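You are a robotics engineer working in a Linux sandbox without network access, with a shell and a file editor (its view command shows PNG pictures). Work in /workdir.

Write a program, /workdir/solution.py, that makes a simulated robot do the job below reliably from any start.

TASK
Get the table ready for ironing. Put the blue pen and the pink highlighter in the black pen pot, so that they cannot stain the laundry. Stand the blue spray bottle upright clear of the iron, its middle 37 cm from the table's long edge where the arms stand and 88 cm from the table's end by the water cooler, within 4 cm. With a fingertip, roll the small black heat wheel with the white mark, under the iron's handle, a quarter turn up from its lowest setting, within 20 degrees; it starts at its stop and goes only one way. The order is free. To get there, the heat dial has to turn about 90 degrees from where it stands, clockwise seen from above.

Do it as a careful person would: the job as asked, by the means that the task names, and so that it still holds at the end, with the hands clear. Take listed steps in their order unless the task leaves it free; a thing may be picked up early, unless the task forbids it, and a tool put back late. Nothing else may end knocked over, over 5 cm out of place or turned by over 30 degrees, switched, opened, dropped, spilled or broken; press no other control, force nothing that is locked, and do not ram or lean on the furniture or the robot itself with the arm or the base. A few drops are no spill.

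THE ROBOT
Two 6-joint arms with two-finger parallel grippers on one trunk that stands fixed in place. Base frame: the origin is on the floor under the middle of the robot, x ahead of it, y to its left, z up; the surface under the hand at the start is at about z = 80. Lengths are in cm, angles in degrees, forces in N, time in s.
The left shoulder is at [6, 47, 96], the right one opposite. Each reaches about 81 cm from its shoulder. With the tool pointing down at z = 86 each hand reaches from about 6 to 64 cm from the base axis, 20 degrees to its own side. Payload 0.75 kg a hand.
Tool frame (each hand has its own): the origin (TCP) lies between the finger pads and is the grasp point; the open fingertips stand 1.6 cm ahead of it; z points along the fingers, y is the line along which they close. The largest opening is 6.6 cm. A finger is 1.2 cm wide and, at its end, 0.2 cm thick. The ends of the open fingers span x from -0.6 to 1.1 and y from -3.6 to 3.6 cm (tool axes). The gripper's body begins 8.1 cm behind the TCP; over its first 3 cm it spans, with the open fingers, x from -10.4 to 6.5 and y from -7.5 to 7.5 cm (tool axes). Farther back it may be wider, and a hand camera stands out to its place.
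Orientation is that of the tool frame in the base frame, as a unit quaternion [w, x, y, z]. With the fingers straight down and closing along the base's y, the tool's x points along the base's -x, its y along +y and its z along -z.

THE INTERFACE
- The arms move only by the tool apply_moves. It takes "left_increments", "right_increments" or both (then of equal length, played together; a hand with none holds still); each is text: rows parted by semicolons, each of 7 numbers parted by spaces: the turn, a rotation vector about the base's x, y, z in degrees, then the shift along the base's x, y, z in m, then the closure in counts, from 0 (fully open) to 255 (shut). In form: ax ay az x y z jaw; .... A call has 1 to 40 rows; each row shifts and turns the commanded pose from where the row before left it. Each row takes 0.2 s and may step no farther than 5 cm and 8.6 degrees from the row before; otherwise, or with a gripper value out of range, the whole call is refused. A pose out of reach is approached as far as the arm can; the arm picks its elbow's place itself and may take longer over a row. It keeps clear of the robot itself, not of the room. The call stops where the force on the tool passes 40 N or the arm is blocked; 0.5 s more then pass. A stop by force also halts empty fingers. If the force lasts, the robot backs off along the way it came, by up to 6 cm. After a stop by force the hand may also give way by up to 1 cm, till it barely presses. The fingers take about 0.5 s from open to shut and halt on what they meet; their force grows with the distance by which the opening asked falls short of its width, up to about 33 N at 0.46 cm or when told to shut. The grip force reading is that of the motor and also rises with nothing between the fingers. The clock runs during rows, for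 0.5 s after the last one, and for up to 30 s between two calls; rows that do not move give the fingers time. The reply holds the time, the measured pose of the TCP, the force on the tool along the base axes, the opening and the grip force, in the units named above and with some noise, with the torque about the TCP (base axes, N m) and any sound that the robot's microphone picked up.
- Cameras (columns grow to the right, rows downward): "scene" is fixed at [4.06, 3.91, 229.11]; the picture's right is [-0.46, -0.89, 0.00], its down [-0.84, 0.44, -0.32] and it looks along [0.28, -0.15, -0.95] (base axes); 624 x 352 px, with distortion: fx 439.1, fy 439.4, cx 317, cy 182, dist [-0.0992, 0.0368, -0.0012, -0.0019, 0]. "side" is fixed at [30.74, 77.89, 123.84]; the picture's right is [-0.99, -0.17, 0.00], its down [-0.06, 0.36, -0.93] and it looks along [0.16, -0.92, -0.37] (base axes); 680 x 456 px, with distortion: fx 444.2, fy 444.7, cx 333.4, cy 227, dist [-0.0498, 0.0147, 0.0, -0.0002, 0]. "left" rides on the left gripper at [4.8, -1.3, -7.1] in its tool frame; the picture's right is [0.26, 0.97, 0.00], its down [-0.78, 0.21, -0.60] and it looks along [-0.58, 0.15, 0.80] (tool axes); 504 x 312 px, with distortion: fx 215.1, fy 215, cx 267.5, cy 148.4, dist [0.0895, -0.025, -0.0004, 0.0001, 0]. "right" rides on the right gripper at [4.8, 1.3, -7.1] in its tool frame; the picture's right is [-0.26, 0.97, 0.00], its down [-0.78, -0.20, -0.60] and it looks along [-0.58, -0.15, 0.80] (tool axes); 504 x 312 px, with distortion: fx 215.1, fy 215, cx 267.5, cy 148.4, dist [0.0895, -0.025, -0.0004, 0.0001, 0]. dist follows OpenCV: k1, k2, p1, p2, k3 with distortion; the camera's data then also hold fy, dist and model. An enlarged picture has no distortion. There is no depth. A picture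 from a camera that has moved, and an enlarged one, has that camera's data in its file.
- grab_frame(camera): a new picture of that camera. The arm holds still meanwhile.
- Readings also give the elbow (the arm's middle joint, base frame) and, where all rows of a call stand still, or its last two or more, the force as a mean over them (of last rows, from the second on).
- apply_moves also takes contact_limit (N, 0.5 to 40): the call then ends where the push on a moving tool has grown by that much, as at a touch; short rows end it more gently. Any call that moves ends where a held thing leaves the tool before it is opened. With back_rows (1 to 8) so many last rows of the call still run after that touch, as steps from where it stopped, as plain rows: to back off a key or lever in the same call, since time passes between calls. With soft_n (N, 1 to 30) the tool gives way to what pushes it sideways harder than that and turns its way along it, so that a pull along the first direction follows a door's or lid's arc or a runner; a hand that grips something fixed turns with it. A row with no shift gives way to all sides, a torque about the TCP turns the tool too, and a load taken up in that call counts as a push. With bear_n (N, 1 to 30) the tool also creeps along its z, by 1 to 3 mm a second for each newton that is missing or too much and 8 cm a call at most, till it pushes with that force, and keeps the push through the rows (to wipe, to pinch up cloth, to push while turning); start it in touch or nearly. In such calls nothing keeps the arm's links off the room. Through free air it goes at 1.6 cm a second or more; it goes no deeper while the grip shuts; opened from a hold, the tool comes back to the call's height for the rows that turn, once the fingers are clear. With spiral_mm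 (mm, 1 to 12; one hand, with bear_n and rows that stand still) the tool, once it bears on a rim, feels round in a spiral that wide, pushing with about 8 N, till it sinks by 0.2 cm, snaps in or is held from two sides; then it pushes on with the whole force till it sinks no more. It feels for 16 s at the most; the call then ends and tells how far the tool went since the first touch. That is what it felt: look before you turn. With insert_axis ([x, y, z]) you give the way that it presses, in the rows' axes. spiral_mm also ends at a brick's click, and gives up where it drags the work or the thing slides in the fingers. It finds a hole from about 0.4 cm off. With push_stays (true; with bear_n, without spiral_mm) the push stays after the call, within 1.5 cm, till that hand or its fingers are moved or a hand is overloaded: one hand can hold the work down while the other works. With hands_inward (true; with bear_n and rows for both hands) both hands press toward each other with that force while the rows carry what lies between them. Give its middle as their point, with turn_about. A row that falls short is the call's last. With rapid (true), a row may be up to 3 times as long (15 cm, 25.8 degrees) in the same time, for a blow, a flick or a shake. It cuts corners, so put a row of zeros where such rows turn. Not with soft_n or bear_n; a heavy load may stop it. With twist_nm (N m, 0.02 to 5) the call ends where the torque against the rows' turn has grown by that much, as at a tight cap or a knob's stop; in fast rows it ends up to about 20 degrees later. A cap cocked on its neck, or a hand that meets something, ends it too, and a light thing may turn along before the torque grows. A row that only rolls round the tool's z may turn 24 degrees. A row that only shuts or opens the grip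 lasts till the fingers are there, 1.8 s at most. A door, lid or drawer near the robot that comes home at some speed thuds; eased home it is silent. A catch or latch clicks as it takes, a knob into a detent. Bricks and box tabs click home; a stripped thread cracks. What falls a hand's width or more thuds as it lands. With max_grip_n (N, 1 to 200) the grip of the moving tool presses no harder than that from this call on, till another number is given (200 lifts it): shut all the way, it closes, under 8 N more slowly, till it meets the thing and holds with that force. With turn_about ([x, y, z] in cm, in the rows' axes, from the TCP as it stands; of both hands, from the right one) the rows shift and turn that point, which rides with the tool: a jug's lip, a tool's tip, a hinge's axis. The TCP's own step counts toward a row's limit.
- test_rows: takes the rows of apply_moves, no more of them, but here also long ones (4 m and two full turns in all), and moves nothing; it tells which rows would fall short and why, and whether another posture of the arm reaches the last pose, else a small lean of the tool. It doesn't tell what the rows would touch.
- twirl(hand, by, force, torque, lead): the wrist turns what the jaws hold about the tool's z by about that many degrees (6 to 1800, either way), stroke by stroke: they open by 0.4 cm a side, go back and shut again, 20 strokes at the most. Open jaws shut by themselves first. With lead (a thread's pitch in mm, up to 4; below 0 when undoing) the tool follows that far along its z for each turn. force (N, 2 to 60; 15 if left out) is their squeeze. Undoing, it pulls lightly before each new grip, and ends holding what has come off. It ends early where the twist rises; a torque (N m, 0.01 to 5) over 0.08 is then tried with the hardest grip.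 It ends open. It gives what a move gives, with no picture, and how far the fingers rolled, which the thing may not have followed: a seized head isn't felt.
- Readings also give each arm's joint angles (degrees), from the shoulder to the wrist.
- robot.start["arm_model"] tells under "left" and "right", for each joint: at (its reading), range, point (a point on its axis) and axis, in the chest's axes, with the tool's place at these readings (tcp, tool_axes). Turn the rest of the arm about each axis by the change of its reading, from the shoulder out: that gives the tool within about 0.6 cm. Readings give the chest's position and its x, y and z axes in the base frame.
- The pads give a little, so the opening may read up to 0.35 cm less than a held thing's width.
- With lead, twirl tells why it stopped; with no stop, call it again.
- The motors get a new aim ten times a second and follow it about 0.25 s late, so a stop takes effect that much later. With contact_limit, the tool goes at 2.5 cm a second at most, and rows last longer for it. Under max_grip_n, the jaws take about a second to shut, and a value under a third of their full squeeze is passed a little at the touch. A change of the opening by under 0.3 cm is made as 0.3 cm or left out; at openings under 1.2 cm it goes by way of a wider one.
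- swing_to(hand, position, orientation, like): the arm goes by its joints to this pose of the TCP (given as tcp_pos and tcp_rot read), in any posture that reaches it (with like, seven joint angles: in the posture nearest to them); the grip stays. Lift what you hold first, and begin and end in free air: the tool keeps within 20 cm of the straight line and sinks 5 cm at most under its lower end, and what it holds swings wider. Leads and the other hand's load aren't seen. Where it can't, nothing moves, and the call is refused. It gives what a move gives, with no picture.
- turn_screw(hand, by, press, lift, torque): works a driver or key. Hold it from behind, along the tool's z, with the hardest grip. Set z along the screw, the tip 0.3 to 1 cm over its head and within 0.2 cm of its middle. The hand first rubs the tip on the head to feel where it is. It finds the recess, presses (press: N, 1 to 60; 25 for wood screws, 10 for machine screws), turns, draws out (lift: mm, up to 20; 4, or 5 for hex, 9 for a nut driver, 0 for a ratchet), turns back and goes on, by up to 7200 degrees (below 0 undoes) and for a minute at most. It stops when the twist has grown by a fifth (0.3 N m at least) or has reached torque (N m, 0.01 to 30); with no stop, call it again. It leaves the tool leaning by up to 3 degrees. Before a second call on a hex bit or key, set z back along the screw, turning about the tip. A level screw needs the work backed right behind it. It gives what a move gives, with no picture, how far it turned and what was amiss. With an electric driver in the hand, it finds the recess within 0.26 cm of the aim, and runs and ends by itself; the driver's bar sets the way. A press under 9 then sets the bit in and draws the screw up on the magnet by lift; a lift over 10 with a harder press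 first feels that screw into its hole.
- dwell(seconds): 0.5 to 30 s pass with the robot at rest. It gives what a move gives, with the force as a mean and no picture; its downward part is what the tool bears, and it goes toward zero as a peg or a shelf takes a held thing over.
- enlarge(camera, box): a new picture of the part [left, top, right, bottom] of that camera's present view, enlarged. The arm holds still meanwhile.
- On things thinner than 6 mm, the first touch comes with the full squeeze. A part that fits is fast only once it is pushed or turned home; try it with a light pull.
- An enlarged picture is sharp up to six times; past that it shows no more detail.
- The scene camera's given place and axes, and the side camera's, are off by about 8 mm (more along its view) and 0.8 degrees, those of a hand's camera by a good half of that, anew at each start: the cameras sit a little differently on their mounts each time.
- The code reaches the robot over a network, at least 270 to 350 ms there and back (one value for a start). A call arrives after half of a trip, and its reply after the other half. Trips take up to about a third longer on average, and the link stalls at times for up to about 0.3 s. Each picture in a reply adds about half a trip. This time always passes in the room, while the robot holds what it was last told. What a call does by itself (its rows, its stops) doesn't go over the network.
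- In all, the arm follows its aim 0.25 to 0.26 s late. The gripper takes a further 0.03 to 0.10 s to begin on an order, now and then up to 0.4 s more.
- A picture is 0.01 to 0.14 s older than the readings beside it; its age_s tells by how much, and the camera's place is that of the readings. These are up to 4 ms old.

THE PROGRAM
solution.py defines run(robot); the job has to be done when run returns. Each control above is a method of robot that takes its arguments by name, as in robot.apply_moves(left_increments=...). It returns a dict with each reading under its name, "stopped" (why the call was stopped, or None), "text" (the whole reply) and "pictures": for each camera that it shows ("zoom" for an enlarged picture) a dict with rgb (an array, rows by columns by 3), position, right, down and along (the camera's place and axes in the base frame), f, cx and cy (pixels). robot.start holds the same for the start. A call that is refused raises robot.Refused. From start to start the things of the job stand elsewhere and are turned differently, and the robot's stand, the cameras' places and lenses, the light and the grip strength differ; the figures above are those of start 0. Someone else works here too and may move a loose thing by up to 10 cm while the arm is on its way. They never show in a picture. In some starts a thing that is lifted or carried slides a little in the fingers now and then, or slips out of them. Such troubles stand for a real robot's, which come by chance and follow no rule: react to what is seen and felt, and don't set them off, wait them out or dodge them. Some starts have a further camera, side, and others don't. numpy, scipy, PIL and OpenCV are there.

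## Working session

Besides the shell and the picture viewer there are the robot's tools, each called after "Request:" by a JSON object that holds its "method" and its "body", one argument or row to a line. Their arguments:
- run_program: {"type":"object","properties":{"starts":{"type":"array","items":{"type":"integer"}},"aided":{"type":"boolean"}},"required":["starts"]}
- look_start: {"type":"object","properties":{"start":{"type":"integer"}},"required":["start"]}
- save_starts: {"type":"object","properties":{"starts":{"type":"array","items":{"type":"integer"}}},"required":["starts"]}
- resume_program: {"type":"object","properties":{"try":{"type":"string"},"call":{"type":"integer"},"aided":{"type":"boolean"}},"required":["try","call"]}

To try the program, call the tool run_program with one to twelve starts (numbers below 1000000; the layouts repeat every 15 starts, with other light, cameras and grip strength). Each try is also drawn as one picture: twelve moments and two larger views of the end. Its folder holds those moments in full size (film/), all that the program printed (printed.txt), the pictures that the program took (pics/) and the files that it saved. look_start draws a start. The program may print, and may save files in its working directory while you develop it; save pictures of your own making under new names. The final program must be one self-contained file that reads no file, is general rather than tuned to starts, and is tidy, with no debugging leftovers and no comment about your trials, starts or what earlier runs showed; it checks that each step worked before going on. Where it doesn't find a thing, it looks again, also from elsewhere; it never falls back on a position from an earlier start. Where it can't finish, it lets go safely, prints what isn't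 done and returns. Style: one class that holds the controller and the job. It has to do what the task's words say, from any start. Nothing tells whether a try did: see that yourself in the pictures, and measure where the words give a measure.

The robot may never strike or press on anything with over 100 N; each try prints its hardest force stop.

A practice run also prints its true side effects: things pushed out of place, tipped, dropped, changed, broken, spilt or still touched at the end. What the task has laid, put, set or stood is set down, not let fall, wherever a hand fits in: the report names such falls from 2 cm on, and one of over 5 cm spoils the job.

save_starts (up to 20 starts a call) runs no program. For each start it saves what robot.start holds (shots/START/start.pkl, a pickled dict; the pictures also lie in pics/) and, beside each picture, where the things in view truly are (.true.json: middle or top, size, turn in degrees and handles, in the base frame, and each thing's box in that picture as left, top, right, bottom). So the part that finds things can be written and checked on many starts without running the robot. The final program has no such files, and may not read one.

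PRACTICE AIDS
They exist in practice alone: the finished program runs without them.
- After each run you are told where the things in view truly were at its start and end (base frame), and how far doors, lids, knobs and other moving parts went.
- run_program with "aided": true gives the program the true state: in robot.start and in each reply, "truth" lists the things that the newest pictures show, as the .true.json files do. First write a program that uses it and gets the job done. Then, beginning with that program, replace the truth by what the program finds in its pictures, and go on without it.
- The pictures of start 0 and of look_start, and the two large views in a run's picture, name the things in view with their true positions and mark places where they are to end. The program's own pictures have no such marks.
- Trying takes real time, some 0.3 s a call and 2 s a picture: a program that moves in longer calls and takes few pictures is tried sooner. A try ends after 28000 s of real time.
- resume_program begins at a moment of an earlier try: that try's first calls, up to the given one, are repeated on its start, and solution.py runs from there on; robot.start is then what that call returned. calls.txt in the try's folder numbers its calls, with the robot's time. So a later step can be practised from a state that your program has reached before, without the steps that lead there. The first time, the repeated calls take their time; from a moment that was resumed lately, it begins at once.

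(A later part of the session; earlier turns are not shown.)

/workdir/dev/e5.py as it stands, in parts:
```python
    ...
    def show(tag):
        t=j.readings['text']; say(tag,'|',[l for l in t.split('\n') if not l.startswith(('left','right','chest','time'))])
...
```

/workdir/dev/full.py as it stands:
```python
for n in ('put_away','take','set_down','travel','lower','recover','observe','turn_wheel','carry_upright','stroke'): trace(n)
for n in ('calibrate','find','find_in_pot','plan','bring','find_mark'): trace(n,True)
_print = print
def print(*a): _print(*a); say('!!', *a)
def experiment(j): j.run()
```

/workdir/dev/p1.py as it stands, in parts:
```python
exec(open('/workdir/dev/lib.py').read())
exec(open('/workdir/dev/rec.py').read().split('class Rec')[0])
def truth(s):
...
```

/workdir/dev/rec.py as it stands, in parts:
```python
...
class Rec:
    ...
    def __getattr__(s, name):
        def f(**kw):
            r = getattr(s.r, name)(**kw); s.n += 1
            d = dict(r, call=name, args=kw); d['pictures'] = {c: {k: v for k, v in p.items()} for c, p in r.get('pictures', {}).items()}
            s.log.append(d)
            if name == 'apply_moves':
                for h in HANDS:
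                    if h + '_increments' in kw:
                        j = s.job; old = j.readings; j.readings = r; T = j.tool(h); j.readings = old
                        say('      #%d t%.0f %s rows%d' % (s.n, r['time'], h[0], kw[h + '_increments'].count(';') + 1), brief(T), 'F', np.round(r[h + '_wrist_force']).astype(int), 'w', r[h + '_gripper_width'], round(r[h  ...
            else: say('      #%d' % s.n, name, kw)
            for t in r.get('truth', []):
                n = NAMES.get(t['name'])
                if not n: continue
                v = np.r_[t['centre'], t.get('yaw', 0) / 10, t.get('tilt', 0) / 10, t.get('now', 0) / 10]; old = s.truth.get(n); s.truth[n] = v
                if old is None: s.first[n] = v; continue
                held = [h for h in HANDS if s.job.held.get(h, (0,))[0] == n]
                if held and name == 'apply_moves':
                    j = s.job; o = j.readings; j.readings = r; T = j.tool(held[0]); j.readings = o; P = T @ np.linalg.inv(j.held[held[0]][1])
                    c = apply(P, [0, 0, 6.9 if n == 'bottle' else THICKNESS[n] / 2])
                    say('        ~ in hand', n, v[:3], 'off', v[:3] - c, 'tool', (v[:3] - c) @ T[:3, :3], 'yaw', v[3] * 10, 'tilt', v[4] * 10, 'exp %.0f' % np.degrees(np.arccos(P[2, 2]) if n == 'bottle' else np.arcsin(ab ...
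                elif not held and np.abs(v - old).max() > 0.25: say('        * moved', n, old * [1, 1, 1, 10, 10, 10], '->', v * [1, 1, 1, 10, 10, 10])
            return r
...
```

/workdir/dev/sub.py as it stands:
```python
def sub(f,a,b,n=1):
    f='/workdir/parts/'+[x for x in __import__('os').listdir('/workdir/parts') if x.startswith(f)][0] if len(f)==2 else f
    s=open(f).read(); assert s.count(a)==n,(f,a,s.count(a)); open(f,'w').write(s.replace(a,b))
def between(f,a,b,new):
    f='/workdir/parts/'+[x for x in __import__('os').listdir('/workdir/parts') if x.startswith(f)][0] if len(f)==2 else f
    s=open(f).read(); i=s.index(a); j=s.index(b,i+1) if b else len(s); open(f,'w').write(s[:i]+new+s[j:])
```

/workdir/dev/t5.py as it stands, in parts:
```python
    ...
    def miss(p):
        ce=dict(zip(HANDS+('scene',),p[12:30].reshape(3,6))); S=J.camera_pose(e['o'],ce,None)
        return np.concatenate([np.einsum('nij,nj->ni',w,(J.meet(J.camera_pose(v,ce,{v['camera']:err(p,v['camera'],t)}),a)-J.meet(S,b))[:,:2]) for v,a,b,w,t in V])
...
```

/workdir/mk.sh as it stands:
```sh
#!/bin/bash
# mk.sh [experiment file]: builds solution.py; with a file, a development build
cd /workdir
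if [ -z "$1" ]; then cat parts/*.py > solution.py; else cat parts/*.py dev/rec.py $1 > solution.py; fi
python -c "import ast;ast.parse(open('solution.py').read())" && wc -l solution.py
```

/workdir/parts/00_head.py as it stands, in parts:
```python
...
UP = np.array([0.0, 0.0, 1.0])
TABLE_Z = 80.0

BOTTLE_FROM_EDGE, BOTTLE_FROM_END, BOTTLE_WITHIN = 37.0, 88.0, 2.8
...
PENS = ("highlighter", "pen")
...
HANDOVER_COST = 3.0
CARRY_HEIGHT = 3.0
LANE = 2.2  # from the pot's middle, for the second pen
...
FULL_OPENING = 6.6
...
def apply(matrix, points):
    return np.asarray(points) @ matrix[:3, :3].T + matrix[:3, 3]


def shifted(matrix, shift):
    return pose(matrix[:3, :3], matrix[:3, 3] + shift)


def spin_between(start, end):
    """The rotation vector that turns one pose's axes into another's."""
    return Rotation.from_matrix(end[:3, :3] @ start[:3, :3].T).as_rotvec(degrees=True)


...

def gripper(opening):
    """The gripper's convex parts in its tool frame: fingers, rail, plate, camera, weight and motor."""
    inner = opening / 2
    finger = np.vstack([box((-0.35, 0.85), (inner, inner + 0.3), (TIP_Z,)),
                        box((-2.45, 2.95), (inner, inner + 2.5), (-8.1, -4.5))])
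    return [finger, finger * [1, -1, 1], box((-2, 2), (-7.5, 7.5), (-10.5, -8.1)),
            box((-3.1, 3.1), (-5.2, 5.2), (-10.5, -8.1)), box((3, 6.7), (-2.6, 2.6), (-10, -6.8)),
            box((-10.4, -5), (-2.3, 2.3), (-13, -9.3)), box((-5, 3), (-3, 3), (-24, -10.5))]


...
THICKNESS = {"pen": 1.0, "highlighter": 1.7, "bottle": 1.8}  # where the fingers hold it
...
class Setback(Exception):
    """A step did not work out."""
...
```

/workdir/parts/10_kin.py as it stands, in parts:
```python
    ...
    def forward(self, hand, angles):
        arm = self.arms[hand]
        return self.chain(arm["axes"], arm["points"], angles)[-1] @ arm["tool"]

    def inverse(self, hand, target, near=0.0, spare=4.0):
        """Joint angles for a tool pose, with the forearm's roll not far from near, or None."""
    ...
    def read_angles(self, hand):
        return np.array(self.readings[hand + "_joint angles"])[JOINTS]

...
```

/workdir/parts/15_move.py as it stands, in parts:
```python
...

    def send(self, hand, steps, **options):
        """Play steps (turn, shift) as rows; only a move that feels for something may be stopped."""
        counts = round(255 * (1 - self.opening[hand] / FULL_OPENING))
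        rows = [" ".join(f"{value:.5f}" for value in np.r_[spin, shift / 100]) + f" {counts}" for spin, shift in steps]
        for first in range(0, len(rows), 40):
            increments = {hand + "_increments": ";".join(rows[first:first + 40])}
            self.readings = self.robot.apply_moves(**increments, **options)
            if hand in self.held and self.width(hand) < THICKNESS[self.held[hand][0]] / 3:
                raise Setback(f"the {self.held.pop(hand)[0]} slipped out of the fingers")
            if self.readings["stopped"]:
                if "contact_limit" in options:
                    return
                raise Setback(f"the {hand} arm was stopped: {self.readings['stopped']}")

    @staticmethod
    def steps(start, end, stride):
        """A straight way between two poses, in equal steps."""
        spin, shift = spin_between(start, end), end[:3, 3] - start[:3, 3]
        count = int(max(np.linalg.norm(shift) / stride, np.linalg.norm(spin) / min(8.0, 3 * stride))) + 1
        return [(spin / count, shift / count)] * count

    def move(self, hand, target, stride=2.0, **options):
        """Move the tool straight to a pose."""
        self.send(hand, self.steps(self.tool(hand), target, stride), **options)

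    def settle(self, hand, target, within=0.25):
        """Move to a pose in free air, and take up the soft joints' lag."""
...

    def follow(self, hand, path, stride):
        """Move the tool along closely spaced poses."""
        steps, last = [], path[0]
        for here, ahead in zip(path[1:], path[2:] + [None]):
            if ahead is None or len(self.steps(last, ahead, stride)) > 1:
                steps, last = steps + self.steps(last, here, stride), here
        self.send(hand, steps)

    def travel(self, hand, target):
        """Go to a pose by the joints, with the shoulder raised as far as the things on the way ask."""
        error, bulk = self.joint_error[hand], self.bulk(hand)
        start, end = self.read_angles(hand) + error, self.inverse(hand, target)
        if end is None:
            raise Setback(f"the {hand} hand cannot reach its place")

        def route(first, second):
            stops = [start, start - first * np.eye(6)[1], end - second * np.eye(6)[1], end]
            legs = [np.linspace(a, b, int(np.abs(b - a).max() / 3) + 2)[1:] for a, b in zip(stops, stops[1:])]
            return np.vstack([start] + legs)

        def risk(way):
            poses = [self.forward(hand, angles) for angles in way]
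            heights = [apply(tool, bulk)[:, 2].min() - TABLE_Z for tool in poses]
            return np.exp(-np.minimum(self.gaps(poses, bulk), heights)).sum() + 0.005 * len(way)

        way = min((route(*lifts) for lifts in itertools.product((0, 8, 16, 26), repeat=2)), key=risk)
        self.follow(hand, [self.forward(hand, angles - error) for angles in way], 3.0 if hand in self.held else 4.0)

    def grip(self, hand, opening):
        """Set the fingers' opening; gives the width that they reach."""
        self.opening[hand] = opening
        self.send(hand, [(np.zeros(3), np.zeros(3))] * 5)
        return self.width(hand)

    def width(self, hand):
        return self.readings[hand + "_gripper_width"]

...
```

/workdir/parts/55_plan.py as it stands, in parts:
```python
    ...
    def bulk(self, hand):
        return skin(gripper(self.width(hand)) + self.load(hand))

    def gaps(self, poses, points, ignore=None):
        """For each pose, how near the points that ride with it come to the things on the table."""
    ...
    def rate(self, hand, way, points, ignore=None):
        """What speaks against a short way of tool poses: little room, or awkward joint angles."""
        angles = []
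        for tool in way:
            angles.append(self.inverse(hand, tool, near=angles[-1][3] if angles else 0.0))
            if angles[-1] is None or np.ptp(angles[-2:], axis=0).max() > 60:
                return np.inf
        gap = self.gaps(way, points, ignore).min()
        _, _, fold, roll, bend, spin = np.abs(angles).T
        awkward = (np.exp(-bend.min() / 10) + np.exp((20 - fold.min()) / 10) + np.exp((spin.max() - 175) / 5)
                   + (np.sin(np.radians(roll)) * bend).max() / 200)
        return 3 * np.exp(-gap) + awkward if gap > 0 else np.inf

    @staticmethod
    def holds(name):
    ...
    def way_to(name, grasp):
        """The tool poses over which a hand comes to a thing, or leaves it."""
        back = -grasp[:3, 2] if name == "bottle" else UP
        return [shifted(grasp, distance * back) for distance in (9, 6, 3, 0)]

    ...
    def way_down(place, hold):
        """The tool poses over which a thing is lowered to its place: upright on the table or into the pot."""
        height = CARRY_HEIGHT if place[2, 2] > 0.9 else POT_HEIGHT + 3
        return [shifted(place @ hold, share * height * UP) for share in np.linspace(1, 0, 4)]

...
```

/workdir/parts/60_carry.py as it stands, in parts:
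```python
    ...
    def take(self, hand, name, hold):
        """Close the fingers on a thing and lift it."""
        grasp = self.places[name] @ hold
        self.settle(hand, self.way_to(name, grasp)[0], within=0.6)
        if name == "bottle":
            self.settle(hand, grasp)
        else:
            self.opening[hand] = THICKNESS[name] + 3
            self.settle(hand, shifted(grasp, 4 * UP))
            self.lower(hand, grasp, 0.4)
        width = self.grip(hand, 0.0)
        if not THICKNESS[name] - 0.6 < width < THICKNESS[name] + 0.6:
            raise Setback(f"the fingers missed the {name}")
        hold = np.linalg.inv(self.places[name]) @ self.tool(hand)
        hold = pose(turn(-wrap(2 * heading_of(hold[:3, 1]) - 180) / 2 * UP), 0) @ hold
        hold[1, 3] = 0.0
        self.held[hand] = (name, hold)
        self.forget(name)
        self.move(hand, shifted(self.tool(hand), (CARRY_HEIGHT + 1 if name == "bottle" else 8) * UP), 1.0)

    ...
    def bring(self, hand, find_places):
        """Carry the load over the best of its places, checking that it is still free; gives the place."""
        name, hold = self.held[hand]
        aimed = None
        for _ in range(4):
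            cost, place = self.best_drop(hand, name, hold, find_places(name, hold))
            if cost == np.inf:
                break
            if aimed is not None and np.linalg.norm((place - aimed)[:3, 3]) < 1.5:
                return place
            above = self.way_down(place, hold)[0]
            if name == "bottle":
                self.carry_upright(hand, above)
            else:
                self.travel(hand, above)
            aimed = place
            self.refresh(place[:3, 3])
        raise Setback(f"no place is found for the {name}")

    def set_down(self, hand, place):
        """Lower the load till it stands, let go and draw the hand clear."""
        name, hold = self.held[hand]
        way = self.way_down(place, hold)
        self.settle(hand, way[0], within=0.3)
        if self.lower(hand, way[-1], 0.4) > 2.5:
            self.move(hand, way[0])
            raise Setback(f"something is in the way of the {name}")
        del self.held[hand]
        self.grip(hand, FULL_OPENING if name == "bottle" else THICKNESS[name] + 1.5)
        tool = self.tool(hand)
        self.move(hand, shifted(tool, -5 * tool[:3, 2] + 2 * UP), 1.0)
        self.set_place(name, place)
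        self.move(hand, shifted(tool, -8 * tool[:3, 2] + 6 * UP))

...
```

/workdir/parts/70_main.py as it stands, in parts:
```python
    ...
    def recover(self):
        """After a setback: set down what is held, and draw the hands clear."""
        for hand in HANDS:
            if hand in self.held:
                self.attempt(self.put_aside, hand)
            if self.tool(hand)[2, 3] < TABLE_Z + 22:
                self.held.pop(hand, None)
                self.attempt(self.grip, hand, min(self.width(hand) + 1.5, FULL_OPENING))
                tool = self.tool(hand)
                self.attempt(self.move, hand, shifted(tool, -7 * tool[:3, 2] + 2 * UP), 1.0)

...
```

```bash
cd /workdir && python - <<'E'
import sys; sys.path.insert(0,'dev')
from sub import *
between('15','    def send','    @staticmethod','''    def send(self, hand, steps, **options):
        """Play steps (turn, shift) as rows.

        The friction of a nearly straight arm reads as a large force, so a stop
        there only ends the move; the callers see how far it got.
        """
        counts = round(255 * (1 - self.opening[hand] / FULL_OPENING))
        rows = [" ".join(f"{value:.5f}" for value in np.r_[spin, shift / 100]) + f" {counts}" for spin, shift in steps]
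        for first in range(0, len(rows), 40):
            increments = {hand + "_increments": ";".join(rows[first:first + 40])}
            self.readings = self.robot.apply_moves(**increments, **options)
            if hand in self.held and self.width(hand) < THICKNESS[self.held[hand][0]] / 3:
                raise Setback(f"the {self.held.pop(hand)[0]} slipped out of the fingers")
            if self.readings["stopped"] and self.read_angles(hand)[2] > STRAIGHT_ELBOW:
                raise Setback(f"the {hand} arm was {self.readings['stopped']}")
            if self.readings["stopped"]:
                return

''')
between('15','    def move','    def follow','''    def miss(self, hand, target):
        """How far the tool is from a pose, with 15 degrees counted as 1 cm."""
        tool = self.tool(hand)
        return np.linalg.norm((target - tool)[:3, 3]) + np.linalg.norm(spin_between(tool, target)) / 15

    def move(self, hand, target, within, stride=2.0):
        """Move the tool straight to a pose in free air, and take up the soft joints' lag."""
        for _ in range(6):
            if self.miss(hand, target) < within:
                return
            self.send(hand, self.steps(self.tool(hand), target, stride))
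        if self.miss(hand, target) > within + 1:
            raise Setback(f"the {hand} hand does not get to its place")

    def lower(self, hand, target):
        """Let the hand sink to about a pose, till it bears lightly; gives how far above it that is."""
        force = 4
        for _ in range(5):
            before = self.tool(hand)[2, 3] - target[2, 3]
            self.send(hand, [STILL] * int(3 * np.clip(before, 0, 7) + 7), bear_n=force, insert_axis=[0, 0, -1])
            height = self.tool(hand)[2, 3] - target[2, 3]
            if height < 0.3 or (before - height < 0.3 and force > 4):
                break
            force += 3 * (before - height < 5)
        return height

''')
between('15','        error, bulk =','    def grip','''        error, bulk, end = self.joint_error[hand], self.bulk(hand), self.inverse(hand, target)
        if end is None:
            raise Setback(f"the {hand} hand cannot reach its place")

        def route(first, second):
            start = self.read_angles(hand) + error
            stops = [start, start - first * np.eye(6)[1], end - second * np.eye(6)[1], end]
            legs = [np.linspace(a, b, int(np.abs(b - a).max() / 3) + 2)[1:] for a, b in zip(stops, stops[1:])]
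            return np.vstack([start] + legs)

        def risk(way):
            poses = [self.forward(hand, angles) for angles in way]
            heights = [apply(tool, bulk)[:, 2].min() - TABLE_Z for tool in poses]
            return np.exp(-np.minimum(self.gaps(poses, bulk), heights)).sum() + 0.005 * len(way)

        for _ in range(3):
            way = min((route(*lifts) for lifts in itertools.product((0, 8, 16, 26), repeat=2)), key=risk)
            self.follow(hand, [self.forward(hand, angles - error) for angles in way], 3.0 if hand in self.held else 4.0)
            if self.miss(hand, target) < 5:
                return
        raise Setback(f"the {hand} hand does not get to its place")

''')
sub('15','[(np.zeros(3), np.zeros(3))] * 5','[STILL] * 5')
sub('00','''TABLE_Z = 80.0
''','''STILL = (np.zeros(3), np.zeros(3))  # a step that neither turns nor shifts
STRAIGHT_ELBOW = 55.0
TABLE_Z = 80.0
''')
sub('00','CARRY_HEIGHT = 3.0','CARRY_HEIGHT = 4.0')
sub('55','np.exp((20 - fold.min()) / 10)','np.exp((42 - fold.min()) / 5)')
f='60'
sub(f,'self.settle(hand, self.way_to(name, grasp)[0], within=0.6)','self.move(hand, self.way_to(name, grasp)[0], 1.0)')
sub(f,'self.settle(hand, grasp)','self.move(hand, grasp, 0.5)')
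sub(f,'self.settle(hand, shifted(grasp, 4 * UP))','self.move(hand, shifted(grasp, 3 * UP), 0.35)')
sub(f,'self.lower(hand, grasp, 0.4)','self.lower(hand, grasp)')
sub(f,'''(CARRY_HEIGHT + 1 if name == "bottle" else 8) * UP), 1.0)''','''(CARRY_HEIGHT if name == "bottle" else 8) * UP), 1.2, stride=1.0)''')
sub(f,'''            if aimed is not None and np.linalg.norm((place - aimed)[:3, 3]) < 1.5:
                return place
            above = self.way_down(place, hold)[0]
''','''            above = self.way_down(place, hold)[0]
            if checked and self.miss(hand, above) < 3:
                return place
''')
sub(f,'''        aimed = None
        for _ in range(4):''','''        for checked in range(5):''')
sub(f,'            aimed = place\n','')
sub(f,'self.settle(hand, way[0], within=0.3)','self.move(hand, way[0], 0.35 if name in PENS else 0.7)')
sub(f,'''self.lower(hand, way[-1], 0.4) > 2.5:
            self.move(hand, way[0])''','''self.lower(hand, way[-1]) > 2.5:
            self.move(hand, way[0], 1.2)''')
sub(f,'''-5 * tool[:3, 2] + 2 * UP), 1.0)''','''-5 * tool[:3, 2] + 2 * UP), 2.0, stride=1.0)''')
sub(f,'''-8 * tool[:3, 2] + 6 * UP))''','''-8 * tool[:3, 2] + 6 * UP), 2.0)''')
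sub('70','-7 * tool[:3, 2] + 2 * UP), 1.0)','-7 * tool[:3, 2] + 2 * UP), 2.0)')
sub('/workdir/dev/rec.py',"('STOP ' + str(r['stopped']))","('STOP ' + str(r['stopped'])[25:75])")
sub('/workdir/dev/rec.py',"elif not held and np.abs","elif not held and n != 'trigger' and np.abs")
E
cat > dev/show.sh <<'E'
#!/bin/bash
# show.sh run start [first last]
grep -v "grab_frame\|enlarge\|^= find " /workdir/runs/$1_start$2/dbg.txt | sed 's/  */ /g; s/\[ /[/g; s/ \]/]/g; s/p-90.0 r-*180//; s/ F \[/ F[/' | cut -c1-150 | awk '/put_away|turn_wheel/{p=1} p' | sed -n "${3:-1},${4:-400}p"
E
chmod +x dev/show.sh; ./mk.sh dev/full.py; python dev/p1.py 0 1 8 5| sed 's/  */ /g' > /tmp/a & python dev/p1.py 12 3 6 11| sed 's/  */ /g' > /tmp/b; wait; cat /tmp/a /tmp/b
```

```text
1203 solution.py
0 bot l 0.7 <51.00 -4.70 97.10 h-82 p30.0 r-0> [ 39 45 56 58 44 -74] g6.0 -> <59.70 27.00 97.10 h8 p30.0 r-0> [ 31 22 97 -78 34 98] g6.0 c0.2 4s
0 hig r HO 34.3 <44.78 -8.92 81.62 h91 p70.0 r180> [ 39 40 80 21 50 116] g6.0 -> <30.13 1.48 81.62 h33 p70.0 r180> [ 68 37 85 -17 43 -135] g6.0 c0.1 2s
0 pen l 1.9 <44.23 30.38 81.62 h-149 p70.0 r180> [17 33 92 16 69 40] g2.6 -> <43.54 18.45 92.53 h24 p30.0 r0> [ 59 25 103 -69 67 121] g0.9 c1.5 1s
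1 bot r HO inf <51.00 -14.70 97.10 h90 p60.0 r-0> [ 26 31 67 28 70 -71] g6.0 -> <34.08 -3.71 97.10 h74 p60.0 r-0> [ 53 15 92 14 45 -28] g4.1 c0.1 11s
1 hig r 1.8 <30.49 -26.66 81.56 h52 p60.0 r180> [ 34 4 148 98 9 66] g6.0 -> <46.16 -3.02 91.55 h72 p40.0 r-0> [ 40 29 90 59 28 -78] g1.1 c1.2 1s
1 pen l 1.6 <37.19 20.21 81.62 h-73 p70.0 r180> [ 35 19 119 26 29 120] g6.0 -> <43.88 -3.08 92.53 h-96 p30.0 r-0> [ 40 41 73 70 50 -98] g0.9 c1.5 1s
8 pen l 0.9 <46.38 35.69 81.62 h-43 p70.0 r180> [ 11 19 118 23 28 128] g6.0 -> <41.14 12.69 92.53 h-24 p30.0 r-0> [ 55 13 123 -112 29 132] g1.7 c0.7 1s
8 bot l 0.7 <51.00 -4.70 97.10 h-82 p30.0 r-0> [ 39 45 56 58 44 -74] g5.7 -> <59.70 27.00 97.10 h8 p30.0 r-0> [ 31 22 97 -78 34 98] g6.0 c0.2 4s
8 hig r 2.9 <47.11 -32.08 81.62 h-176 p70.0 r180> [18 41 78 5 81 12] g3.3 -> <40.33 11.03 91.29 h36 p30.0 r0> [ 67 43 72 -72 28 87] g0.2 c2.8 1s
5 bot r HO inf <56.00 -9.70 97.10 h82 p45.0 r0> [ 26 40 58 42 61 -70] g6.0 -> <39.07 -7.71 97.10 h68 p45.0 r0> [ 43 10 106 40 27 -55] g6.0 c0.2 10s
5 hig r 2.6 <37.97 -28.67 81.64 h51 p80.0 r180> [ 28 15 123 7 33 151] g6.0 -> <48.54 5.46 90.67 h72 p30.0 r-0> [ 44 43 73 74 25 -88] g0.3 c2.4 1s
5 pen l 1.6 <33.23 15.00 81.62 h22 p70.0 r180> [ 59 25 107 -27 48 -81] g6.0 -> <45.98 4.52 92.53 h-96 p30.0 r-0> [ 31 36 82 71 56 -106] g0.9 c1.5 1s
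12 bot l 0.5 <51.00 0.30 97.10 h-82 p45.0 r-0> [ 37 41 55 38 55 -59] g6.0 -> <59.73 32.12 97.10 h-16 p45.0 r0> [15 16 97 1 22 -2] g6.0 c0.1 4s
12 hig r HO inf <39.91 -19.26 81.62 h159 p70.0 r180> [32 36 87 17 70 45] g6.0 -> <34.30 1.24 81.62 h37 p70.0 r180> [ 63 40 80 -13 43 -146] g5.4 c0.1 2s
12 pen l 1.7 <44.47 44.57 81.62 h-98 p70.0 r180> [ -6 24 109 24 55 60] g6.0 -> <42.65 19.56 92.53 h0 p30.0 r-0> [ 55 13 123 -90 45 126] g0.8 c1.6 1s
3 bot l 0.7 <51.00 -4.70 97.10 h-82 p30.0 r-0> [ 39 45 56 58 44 -74] g6.0 -> <59.70 27.00 97.10 h8 p30.0 r-0> [ 32 22 97 -78 34 98] g6.0 c0.2 4s
3 hig r HO 6.3 <38.20 -30.80 81.62 h5 p70.0 r180> [ 32 11 132 -25 21 -131] g6.0 -> <33.25 3.44 81.62 h81 p70.0 r180> [ 59 42 76 10 44 152] g5.3 c0.1 2s
3 pen l 1.6 <47.83 34.17 81.62 h-82 p70.0 r180> [ 8 27 105 27 46 88] g4.4 -> <43.06 15.09 92.53 h-84 p30.0 r-0> [ 23 19 112 82 50 -121] g0.9 c1.4 1s
6 bot l 1.0 <56.00 -4.70 97.10 h-74 p15.0 r-0> [ 37 50 56 87 36 -97] g5.4 -> <64.80 27.22 97.10 h-32 p15.0 r-0> [ 13 28 98 -45 -27 36] g6.0 c0.2 3s
6 hig r 2.4 <37.10 -10.44 81.62 h13 p70.0 r180> [ 55 29 101 -22 37 -122] g6.0 -> <43.00 14.45 91.29 h60 p30.0 r0> [59 48 62 7 10 -8] g0.6 c2.3 0s
6 pen l 2.2 <37.11 23.74 81.56 h12 p60.0 r180> [ 50 18 125 -53 34 -74] g2.4 -> <40.78 14.84 92.80 h-108 p40.0 r-0> [ 24 24 97 56 66 -112] g0.8 c1.6 1s
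11 bot l 0.9 <51.00 -9.70 97.10 h-74 p22.0 r0> [ 44 49 54 68 30 -77] g5.4 -> <59.85 22.26 97.10 h-44 p22.0 r0> [ 16 23 101 108 27 -122] g5.6 c0.2 4s
11 hig r 2.2 <32.34 -16.09 81.62 h-69 p70.0 r180> [ 57 31 97 -18 66 -45] g6.0 -> <48.80 9.55 91.29 h60 p30.0 r0> [ 51 47 65 43 12 -47] g0.6 c2.1 1s
11 pen l 1.7 <39.81 19.50 81.62 h-6 p70.0 r180> [ 45 22 113 -24 32 -122] g4.7 -> <46.61 10.05 92.53 h-108 p30.0 r-0> [ 24 39 77 65 72 -111] g0.9 c1.6 1s
```

Request:
{"method": "run_program", "body": {
  "starts": [3],
  "aided": true
}}

```text
start 3: the program ran to its end; ended at 581 s after 277 calls; force stops 0; side effects: none; picture: runs/011_start3/film.png
truly, at the start (base frame, cm): heat dial middle [69.0, -21.0, 86.3], turned to 0.0 degrees (shut 0.0, open 210.0); pen middle [48.5, 29.4, 80.5], turned 98.0 degrees; pen pot middle [45.2, 15.0, 84.9], turned -173.0 degrees; highlighter middle [42.8, -30.4, 80.8], turned 5.0 degrees; blue spray bottle middle [51.0, -5.0, 86.9], turned -90.0 degrees; packing table top [84.0, 17.0, 80.0], turned -90.0 degrees; strip of tape middle [36.5, -79.8, 80.0], turned -90.0 degrees; trigger middle [51.0, -1.5, 94.3], turned to -0.0 degrees (shut 0.0, open 20.0); strip of tape middle [42.5, -79.8, 80.0], turned -90.0 degrees; spray head middle [51.0, -3.9, 89.5], turned -90.0 degrees; strip of tape middle [48.5, -79.8, 80.0], turned -90.0 degrees
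truly, at the end (base frame, cm): heat dial middle [69.0, -21.0, 86.3], turned to 0.0 degrees (shut 0.0, open 210.0); pen middle [45.3, 15.8, 86.3], turned 36.0 degrees; pen pot middle [45.2, 15.0, 84.9], turned -173.0 degrees; highlighter middle [34.4, -9.8, 80.9], turned -82.0 degrees; blue spray bottle middle [60.0, 26.8, 86.9], turned -51.0 degrees; packing table top [84.0, 17.0, 80.0], turned -90.0 degrees; strip of tape middle [36.5, -79.8, 80.0], turned -90.0 degrees; strip of tape middle [42.5, -79.8, 80.0], turned -90.0 degrees; strip of tape middle [48.5, -79.8, 80.0], turned -90.0 degrees
truly, parts that move: heat dial turns from 0 (shut) to 210 (open) degrees: 0 at the start, 0 to 0 on the way, 0 at the end; trigger turns from 0 (shut) to 20 (open) degrees: -0 at the start, -0 to -0 on the way, -0 at the end
Setback: the highlighter slipped out of the fingers
Setback: no place is found for the highlighter
Setback: the highlighter does not stay in one place
Setback: no place is found for the highlighter
Not done: highlighter
```

```bash
cd /workdir && dev/show.sh 011 3 | grep -v "find_in_pot" | sed -n '9,135p' | cut -c1-135
```

```text
 #63 t134 l rows5 <51.57 -4.29 98.34 h-82 p31.0 r-1> F[-14 10 -9] w 1.85 33 q [38 45 53 58 47 -71] 
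 ~ in hand bottle [50.7 -4.9 88.5] off [-0.7 -0.4 -0.] tool [-0.13 -0.75 0.26] yaw -85.0 tilt 2.0 exp 2
 #64 t136 l rows3 <51.63 -4.46 99.72 h-82 p30.7 r-1> F[0 -1 -7] w 1.83 33 q [38 45 51 57 49 -69] 
 ~ in hand bottle [50.9 -5.2 89.9] off [-0.65 -0.48 0.02] tool [-0.21 -0.71 0.32] yaw -86.0 tilt 1.0 exp 1
> carry_upright left <60.20 27.77 100.73 h-48 p29.7 r-0> 
 #65 t142 l rows20 <60.42 27.39 102.13 h-49 p29.1 r1> F[23 -3 -3] w 1.83 32 q [8 19 92 72 38 -89] 
 ~ in hand bottle [60.2 26.5 92.4] off [-0.64 -0.57 0.1] tool [-0.1 -0.86 -0.04] yaw -53.0 tilt 1.0 exp 1
= bring left <bound method IroningJob.goal_places of <<run_path>.IroningJ -> <60.48 27.46 80.00 h-48 > 2.0s
> set_down left <60.48 27.46 80.00 h-48 > 
 #68 t145 l rows1 <60.03 27.79 100.97 h-48 p29.5 r0> F[20 -3 -3] w 1.83 32 q [8 19 94 74 37 -92] 
 ~ in hand bottle [59.7 27. 91.2] off [-0.69 -0.5 0.06] tool [-0.01 -0.85 -0.11] yaw -52.0 tilt 1.0 exp 1
> lower left <60.20 27.77 96.73 h-48 p29.7 r-0> 
 #69 t150 l rows19 <59.61 27.76 97.43 h-48 p27.5 r2> F[2 -1 4] w 1.83 33 q [8 21 100 88 35 -109] 
 ~ in hand bottle [59.6 26.8 87.6] off [-0.75 -0.55 -0.02] tool [0.03 -0.93 -0.07] yaw -52.0 tilt 3.0 exp 3
 #70 t152 l rows9 <59.81 27.79 96.77 h-48 p26.3 r2> F[3 0 10] w 1.8 33 q [8 22 100 93 35 -114] 
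 ~ in hand bottle [59.7 26.8 87.] off [-1.02 -0.47 0.02] tool [0.1 -1.07 -0.32] yaw -51.0 tilt 2.0 exp 4
 #71 t154 l rows5 <59.63 27.85 95.94 h-48 p27.1 r2> F[0 0 5] w 6.6 0 q [8 22 101 93 35 -114] 
 * moved bottle [59.7 26.8 87. -51. 2. 0.] -> [60. 26.8 86.9 -51. 0. 0.]
 #72 t157 l rows7 <56.86 31.15 98.31 h-48 p28.8 r0> F[18 -4 -5] w 6.6 0 q [4 15 106 86 38 -107] 
 #73 t158 l rows2 <56.53 31.30 100.01 h-48 p27.4 r1> F[12 -2 -5] w 6.6 0 q [3 13 106 85 39 -107] 
 #74 t160 l rows4 <55.01 33.20 105.33 h-48 p27.6 r1> F[0 -2 -10] w 6.6 0 q [0 6 105 75 43 -95] 
> observe 
> travel left <28.11 62.50 112.00 h35 p90.0 r0> 
 #75 t165 l rows19 <28.57 62.63 113.42 h33 p89.0 r-0> F[1 0 -10] w 6.6 0 q [-35 -15 92 3 103 -3] 
> put_away highlighter 
= plan highlighter -> [right, <4.62 -0.00 1.62 h180 p70.0 r180>, True] 1.1s
> travel right <38.81 -30.68 90.62 h6 p70.0 r180> 
 #83 t181 r rows40 <41.36 -38.79 95.02 h-13 p74.7 r-152> F[2 0 6] w 6.6 0 q [16 -4 118 -8 55 -119] 
 #84 t184 r rows10 <38.63 -30.68 91.03 h5 p71.4 r180> F[2 1 8] w 6.6 0 q [30 -1 124 -11 42 -147] 
> take right highlighter <4.62 -0.00 1.62 h180 p70.0 r180> 
 #88 t188 r rows4 <38.35 -30.73 84.73 h6 p69.9 r-180> F[3 1 6] w 4.71 0 q [31 6 130 -18 28 -139] 
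> lower right <38.40 -30.71 81.62 h4 p70.0 r180> 
 #89 t193 r rows16 <38.30 -30.55 81.75 h6 p70.0 r-179> F[2 2 8] w 4.71 0 q [31 11 132 -23 22 -134] 
 #90 t195 r rows5 <38.33 -30.60 81.74 h6 p69.8 r-179> F[3 2 10] w 1.47 33 q [31 11 132 -23 22 -134] 
 #91 t197 r rows9 <37.81 -30.97 88.45 h2 p71.5 r177> F[-1 0 -10] w 1.45 32 q [31 1 128 -14 38 -144] 
 ~ in hand highlighter [42.3 -30.7 87.5] off [-0.14 -0.11 0.08] tool [-0.12 0.1 -0.13] yaw 4.0 tilt 1.0 exp 2
 #92 t199 r rows2 <38.25 -30.59 89.62 h6 p70.3 r-180> F[0 -1 -10] w 1.45 33 q [31 -1 127 -13 38 -145] 
 ~ in hand highlighter [42.8 -30.3 88.8] off [-0.1 -0.18 0.11] tool [-0.07 0.17 -0.14] yaw 5.0 tilt 1.0 exp 0
> travel right <33.86 3.53 85.74 h82 p69.8 r-179> 
 #93 t208 r rows40 <38.80 -3.71 95.74 h65 p65.8 r98> F[-12 -15 -4] w 1.45 33 q [50 23 81 9 54 79] 
 ~ in hand highlighter [35.1 -0.6 93.7] off [-0.68 0.02 -0.03] tool [0.58 -0.34 -0.08] yaw 140.0 tilt 28.0 exp 15
 #94 t212 r rows14 <34.39 3.43 86.58 h86 p68.6 r-175> F[-6 -10 2] w 1.45 33 q [56 38 73 14 52 148] 
 ~ in hand highlighter [34.8 8.3 85.9] off [-0.27 0.22 0.11] tool [0.2 -0.31 -0.03] yaw 81.0 tilt 3.0 exp 1
= bring right <function IroningJob.put_aside.<locals>.<lambda> at 0x7f6c60 -> <34.56 8.15 80.00 h81 > 3.0s
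> set_down right <34.56 8.15 80.00 h81 > 
 #97 t216 r rows1 <34.00 3.72 86.03 h82 p69.3 r-179> F[4 4 4] w 1.45 33 q [57 39 73 12 51 150] 
 ~ in hand highlighter [34.5 8.6 85.4] off [-0.2 0.25 0.22] tool [0.28 -0.23 -0.13] yaw 81.0 tilt 2.0 exp 1
 #98 t217 r rows1 <33.89 3.57 85.67 h81 p69.9 r180> F[-3 -5 3] w 1.45 33 q [58 39 73 11 51 150] 
 ~ in hand highlighter [34.4 8.4 84.9] off [-0.2 0.21 0.13] tool [0.21 -0.23 -0.06] yaw 81.0 tilt 1.0 exp 0
> lower right <33.86 3.53 81.74 h82 p69.8 r-179> 
 #99 t222 r rows18 <33.93 3.66 81.67 h81 p69.6 r179> F[2 3 10] w 1.45 33 q [58 42 75 12 45 149] 
 ~ in hand highlighter [34.3 8.6 81.] off [-0.34 0.31 0.2] tool [0.31 -0.38 -0.1] yaw 81.0 tilt 1.0 exp 0
 #100 t224 r rows5 <33.91 3.68 81.68 h81 p69.5 r179> F[-2 -1 -1] w 3.17 0 q [58 42 75 12 45 149] 
 #101 t226 r rows7 <33.26 1.81 85.63 h84 p71.6 r-178> F[9 17 -5] w 3.17 0 q [57 36 78 12 51 150] 
 #102 t228 r rows3 <33.43 1.73 87.81 h82 p70.3 r-179> F[-1 0 -8] w 3.17 0 q [57 34 78 11 52 150] 
 #103 t230 r rows4 <33.57 1.24 95.17 h81 p69.5 r179> F[-2 -1 -8] w 3.17 0 q [56 28 73 10 62 151] 
> observe 
> travel right <28.11 -62.48 112.00 h-35 p90.0 r-0> 
 #104 t236 r rows23 <29.17 -62.36 114.44 h123 p86.0 r159> F[11 -7 8] w 3.17 0 q [-35 -11 86 3 110 0] 
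> travel right <28.11 -62.48 112.00 h-35 p90.0 r-0> 
 #112 t242 r rows1 <27.87 -62.40 112.15 h-35 p89.2 r-0> F[9 -7 9] w 3.17 0 q [-36 -16 95 1 103 -2] 
> put_away pen 
= plan pen -> [left, <5.10 -0.00 1.56 h180 p60.0 r180>, False] 0.2s
> travel left <47.88 35.20 90.56 h-83 p60.0 r180> 
 #113 t247 l rows14 <48.00 35.18 91.02 h-82 p61.4 r-179> F[3 1 7] w 6.6 0 q [3 17 102 37 60 81] 
> take left pen <5.10 -0.00 1.56 h180 p60.0 r180> 
 #117 t252 l rows4 <48.06 34.65 84.63 h-85 p59.5 r179> F[5 -1 6] w 3.98 0 q [2 24 105 43 54 72] 
 #118 t253 l rows1 <48.09 34.73 84.45 h-85 p59.8 r179> F[-3 1 4] w 3.98 0 q [2 25 105 42 53 72] 
> lower left <48.37 34.82 81.56 h-84 p60.0 r180> 
 #119 t257 l rows15 <48.35 34.78 81.64 h-84 p59.3 r-180> F[4 1 14] w 4.03 2 q [2 28 105 45 50 68] 
 #120 t259 l rows5 <48.39 34.80 81.64 h-84 p59.2 r-180> F[-6 1 12] w 0.81 34 q [2 28 105 45 50 68] 
 #121 t262 l rows9 <47.63 35.06 86.95 h-88 p60.6 r174> F[-3 0 -10] w 0.81 33 q [2 22 103 39 58 78] 
 ~ in hand pen [47.7 29.7 85.7] off [-0.46 -0.34 0.01] tool [0.24 0.49 0.15] yaw 97.0 tilt 3.0 exp 1
 #122 t263 l rows3 <48.37 34.64 89.51 h-85 p59.1 r179> F[0 0 -8] w 0.81 33 q [2 20 102 40 60 78] 
 ~ in hand pen [48.5 29.2 88.4] off [-0.38 -0.39 0.02] tool [0.31 0.42 0.17] yaw 96.0 tilt 1.0 exp 0
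> travel left <45.89 15.19 105.59 h-12 p40.8 r-0> 
 #123 t272 l rows37 <46.64 15.37 107.19 h-15 p42.1 r-0> F[-6 8 -2] w 0.81 32 q [46 5 94 -31 44 47] 
 ~ in hand pen [46. 14.5 102.2] off [-0.75 -0.84 0.21] tool [0.19 -1.01 -0.53] yaw -14.0 tilt 77.0 exp 79
= bring left <bound method IroningJob.goal_places of <<run_path>.IroningJ -> <46.45 14.64 87.51 h168 p-10.0 r180> 2.0s
> set_down left <46.45 14.64 87.51 h168 p-10.0 r180> 
 #126 t275 l rows1 <45.91 14.55 106.16 h-13 p40.4 r-1> F[2 -2 7] w 0.81 33 q [48 6 96 -38 43 57] 
 ~ in hand pen [45.4 13.6 101.2] off [-0.77 -0.81 0.23] tool [0.21 -0.96 -0.57] yaw -8.0 tilt 79.0 exp 80
 #127 t276 l rows1 <45.66 14.70 105.52 h-12 p40.6 r0> F[2 -2 6] w 0.81 33 q [49 6 97 -39 43 58] 
 ~ in hand pen [45.1 13.9 100.5] off [-0.81 -0.76 0.17] tool [0.28 -0.91 -0.59] yaw -13.0 tilt 79.0 exp 80
> lower left <45.74 14.79 92.79 h-12 p40.8 r-0> 
 #128 t283 l rows28 <45.47 14.53 97.91 h-13 p40.9 r0> F[2 -3 7] w 0.81 34 q [49 10 106 -51 34 74] 
 ~ in hand pen [44.9 13.7 92.9] off [-0.8 -0.79 0.18] tool [0.25 -0.95 -0.57] yaw -14.0 tilt 79.0 exp 80
 #129 t288 l rows22 <45.41 14.38 93.12 h-13 p41.2 r-0> F[2 -1 6] w 0.81 33 q [49 15 110 -62 30 87] 
 ~ in hand pen [44.8 13.5 88.1] off [-0.8 -0.83 0.18] tool [0.26 -0.99 -0.56] yaw -13.0 tilt 78.0 exp 80
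 #130 t290 l rows7 <45.57 14.18 92.33 h-14 p40.4 r-0> F[2 -2 12] w 0.81 33 q [49 16 110 -67 28 92] 
 ~ in hand pen [44.9 13.3 87.4] off [-0.93 -0.78 0.26] tool [0.27 -0.98 -0.72] yaw -15.0 tilt 77.0 exp 80
 #131 t292 l rows5 <45.38 14.30 91.50 h-14 p41.0 r-0> F[0 -1 5] w 2.51 0 q [49 17 111 -68 28 93] 
 * moved pen [44.9 13.3 87.4 -15. 77. 0.] -> [45.3 15.9 86.3 38. 123. 0.]
 #132 t295 l rows7 <41.93 15.37 95.12 h-12 p42.0 r1> F[12 -12 -5] w 2.51 0 q [52 8 114 -58 34 84] 
 #133 t297 l rows5 <39.52 16.06 102.43 h-12 p41.5 r1> F[1 1 -11] w 2.51 0 q [55 -1 112 -46 43 70] 
> observe 
> travel left <28.11 62.50 112.00 h35 p90.0 r0> 
 #134 t302 l rows19 <28.61 62.42 113.00 h36 p89.0 r-0> F[1 -1 -10] w 2.51 0 q [-36 -15 93 5 103 -1] 
> turn_wheel 
> observe 
> put_away highlighter 
= plan highlighter -> [left, <4.62 -0.00 1.62 h180 p70.0 r180>, False] 2.0s
> travel left <33.99 4.14 90.62 h81 p70.0 r180> 
 #149 t324 l rows36 <33.47 4.10 91.40 h84 p71.5 r-177> F[-15 26 -4] w 6.58 0 q [61 47 46 -7 102 -41] 
> take left highlighter <4.62 -0.00 1.62 h180 p70.0 r180> 
 #153 t328 l rows1 <33.93 4.19 90.56 h82 p70.1 r-179> F[-15 28 -4] w 6.58 0 q [61 49 45 -8 103 -41] 
 #154 t330 l rows3 <34.26 3.96 85.21 h80 p70.5 r179> F[4 -6 6] w 4.69 0 q [61 51 51 -8 94 -40] 
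 #155 t331 l rows1 <34.21 4.14 84.51 h81 p69.7 r179> F[4 -6 6] w 4.69 0 q [61 52 51 -9 94 -39] 
> lower left <34.09 4.09 81.62 h81 p70.0 r180> 
 #156 t334 l rows15 <34.22 4.13 81.70 h80 p69.9 r179> F[4 -5 10] w 4.69 0 q [61 54 53 -9 90 -38] 
 #157 t337 l rows5 <33.65 4.05 81.66 h81 p69.5 r-179> F[2 -8 10] w 1.47 33 q [61 54 53 -8 91 -38] 
 #158 t340 l rows9 <33.70 4.59 86.33 h85 p67.1 r-176> F[10 -17 1] w 0.0 26 q [61 52 47 -9 100 -40] STOP nd): the held thing left the to
 ~ in hand highlighter [33.7 9.1 80.9] off [-0.7 -0.2 -4.81] tool [-2.15 -0.53 4.33] yaw 81.0 tilt 0.0 exp 2
!! Setback: the highlighter slipped out of the fingers
> recover 
 #159 t342 l rows5 <33.65 4.66 86.34 h85 p67.0 r-176> F[-4 6 -2] w 1.5 0 q [61 52 48 -9 100 -40] 
 #160 t344 l rows5 <33.50 2.59 92.75 h86 p67.3 r-176> F[-4 6 2] w 1.5 0 q [62 63 13 -10 123 -42] 
 #161 t345 l rows2 <33.43 2.58 92.77 h86 p67.3 r-176> F[1 1 1] w 1.5 0 q [62 64 12 -10 124 -43] 
 #162 t346 l rows2 <33.35 2.63 92.80 h86 p67.1 r-176> F[0 3 0] w 1.5 0 q [62 64 13 -10 124 -43] 
 #163 t347 l rows2 <33.27 2.70 92.91 h86 p67.0 r-176> F[-4 8 -2] w 1.5 0 q [62 63 14 -10 123 -43] 
 #164 t348 l rows2 <33.25 2.67 92.95 h86 p67.0 r-176> F[0 0 0] w 1.5 0 q [62 64 12 -10 124 -43] 
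 #165 t349 l rows1 <33.24 2.68 92.93 h87 p66.9 r-175> F[1 -1 -2] w 1.5 0 q [62 64 11 -10 125 -43] 
> observe 
> travel left <28.11 62.50 112.00 h35 p90.0 r0> 
 #166 t357 l rows33 <28.48 62.66 112.98 h124 p88.8 r89> F[13 8 10] w 1.5 0 q [-35 -15 93 3 103 -2] 
> put_away highlighter 
= plan highlighter -> [left, <4.62 -0.00 1.62 h180 p70.0 r180>, False] 2.0s
```

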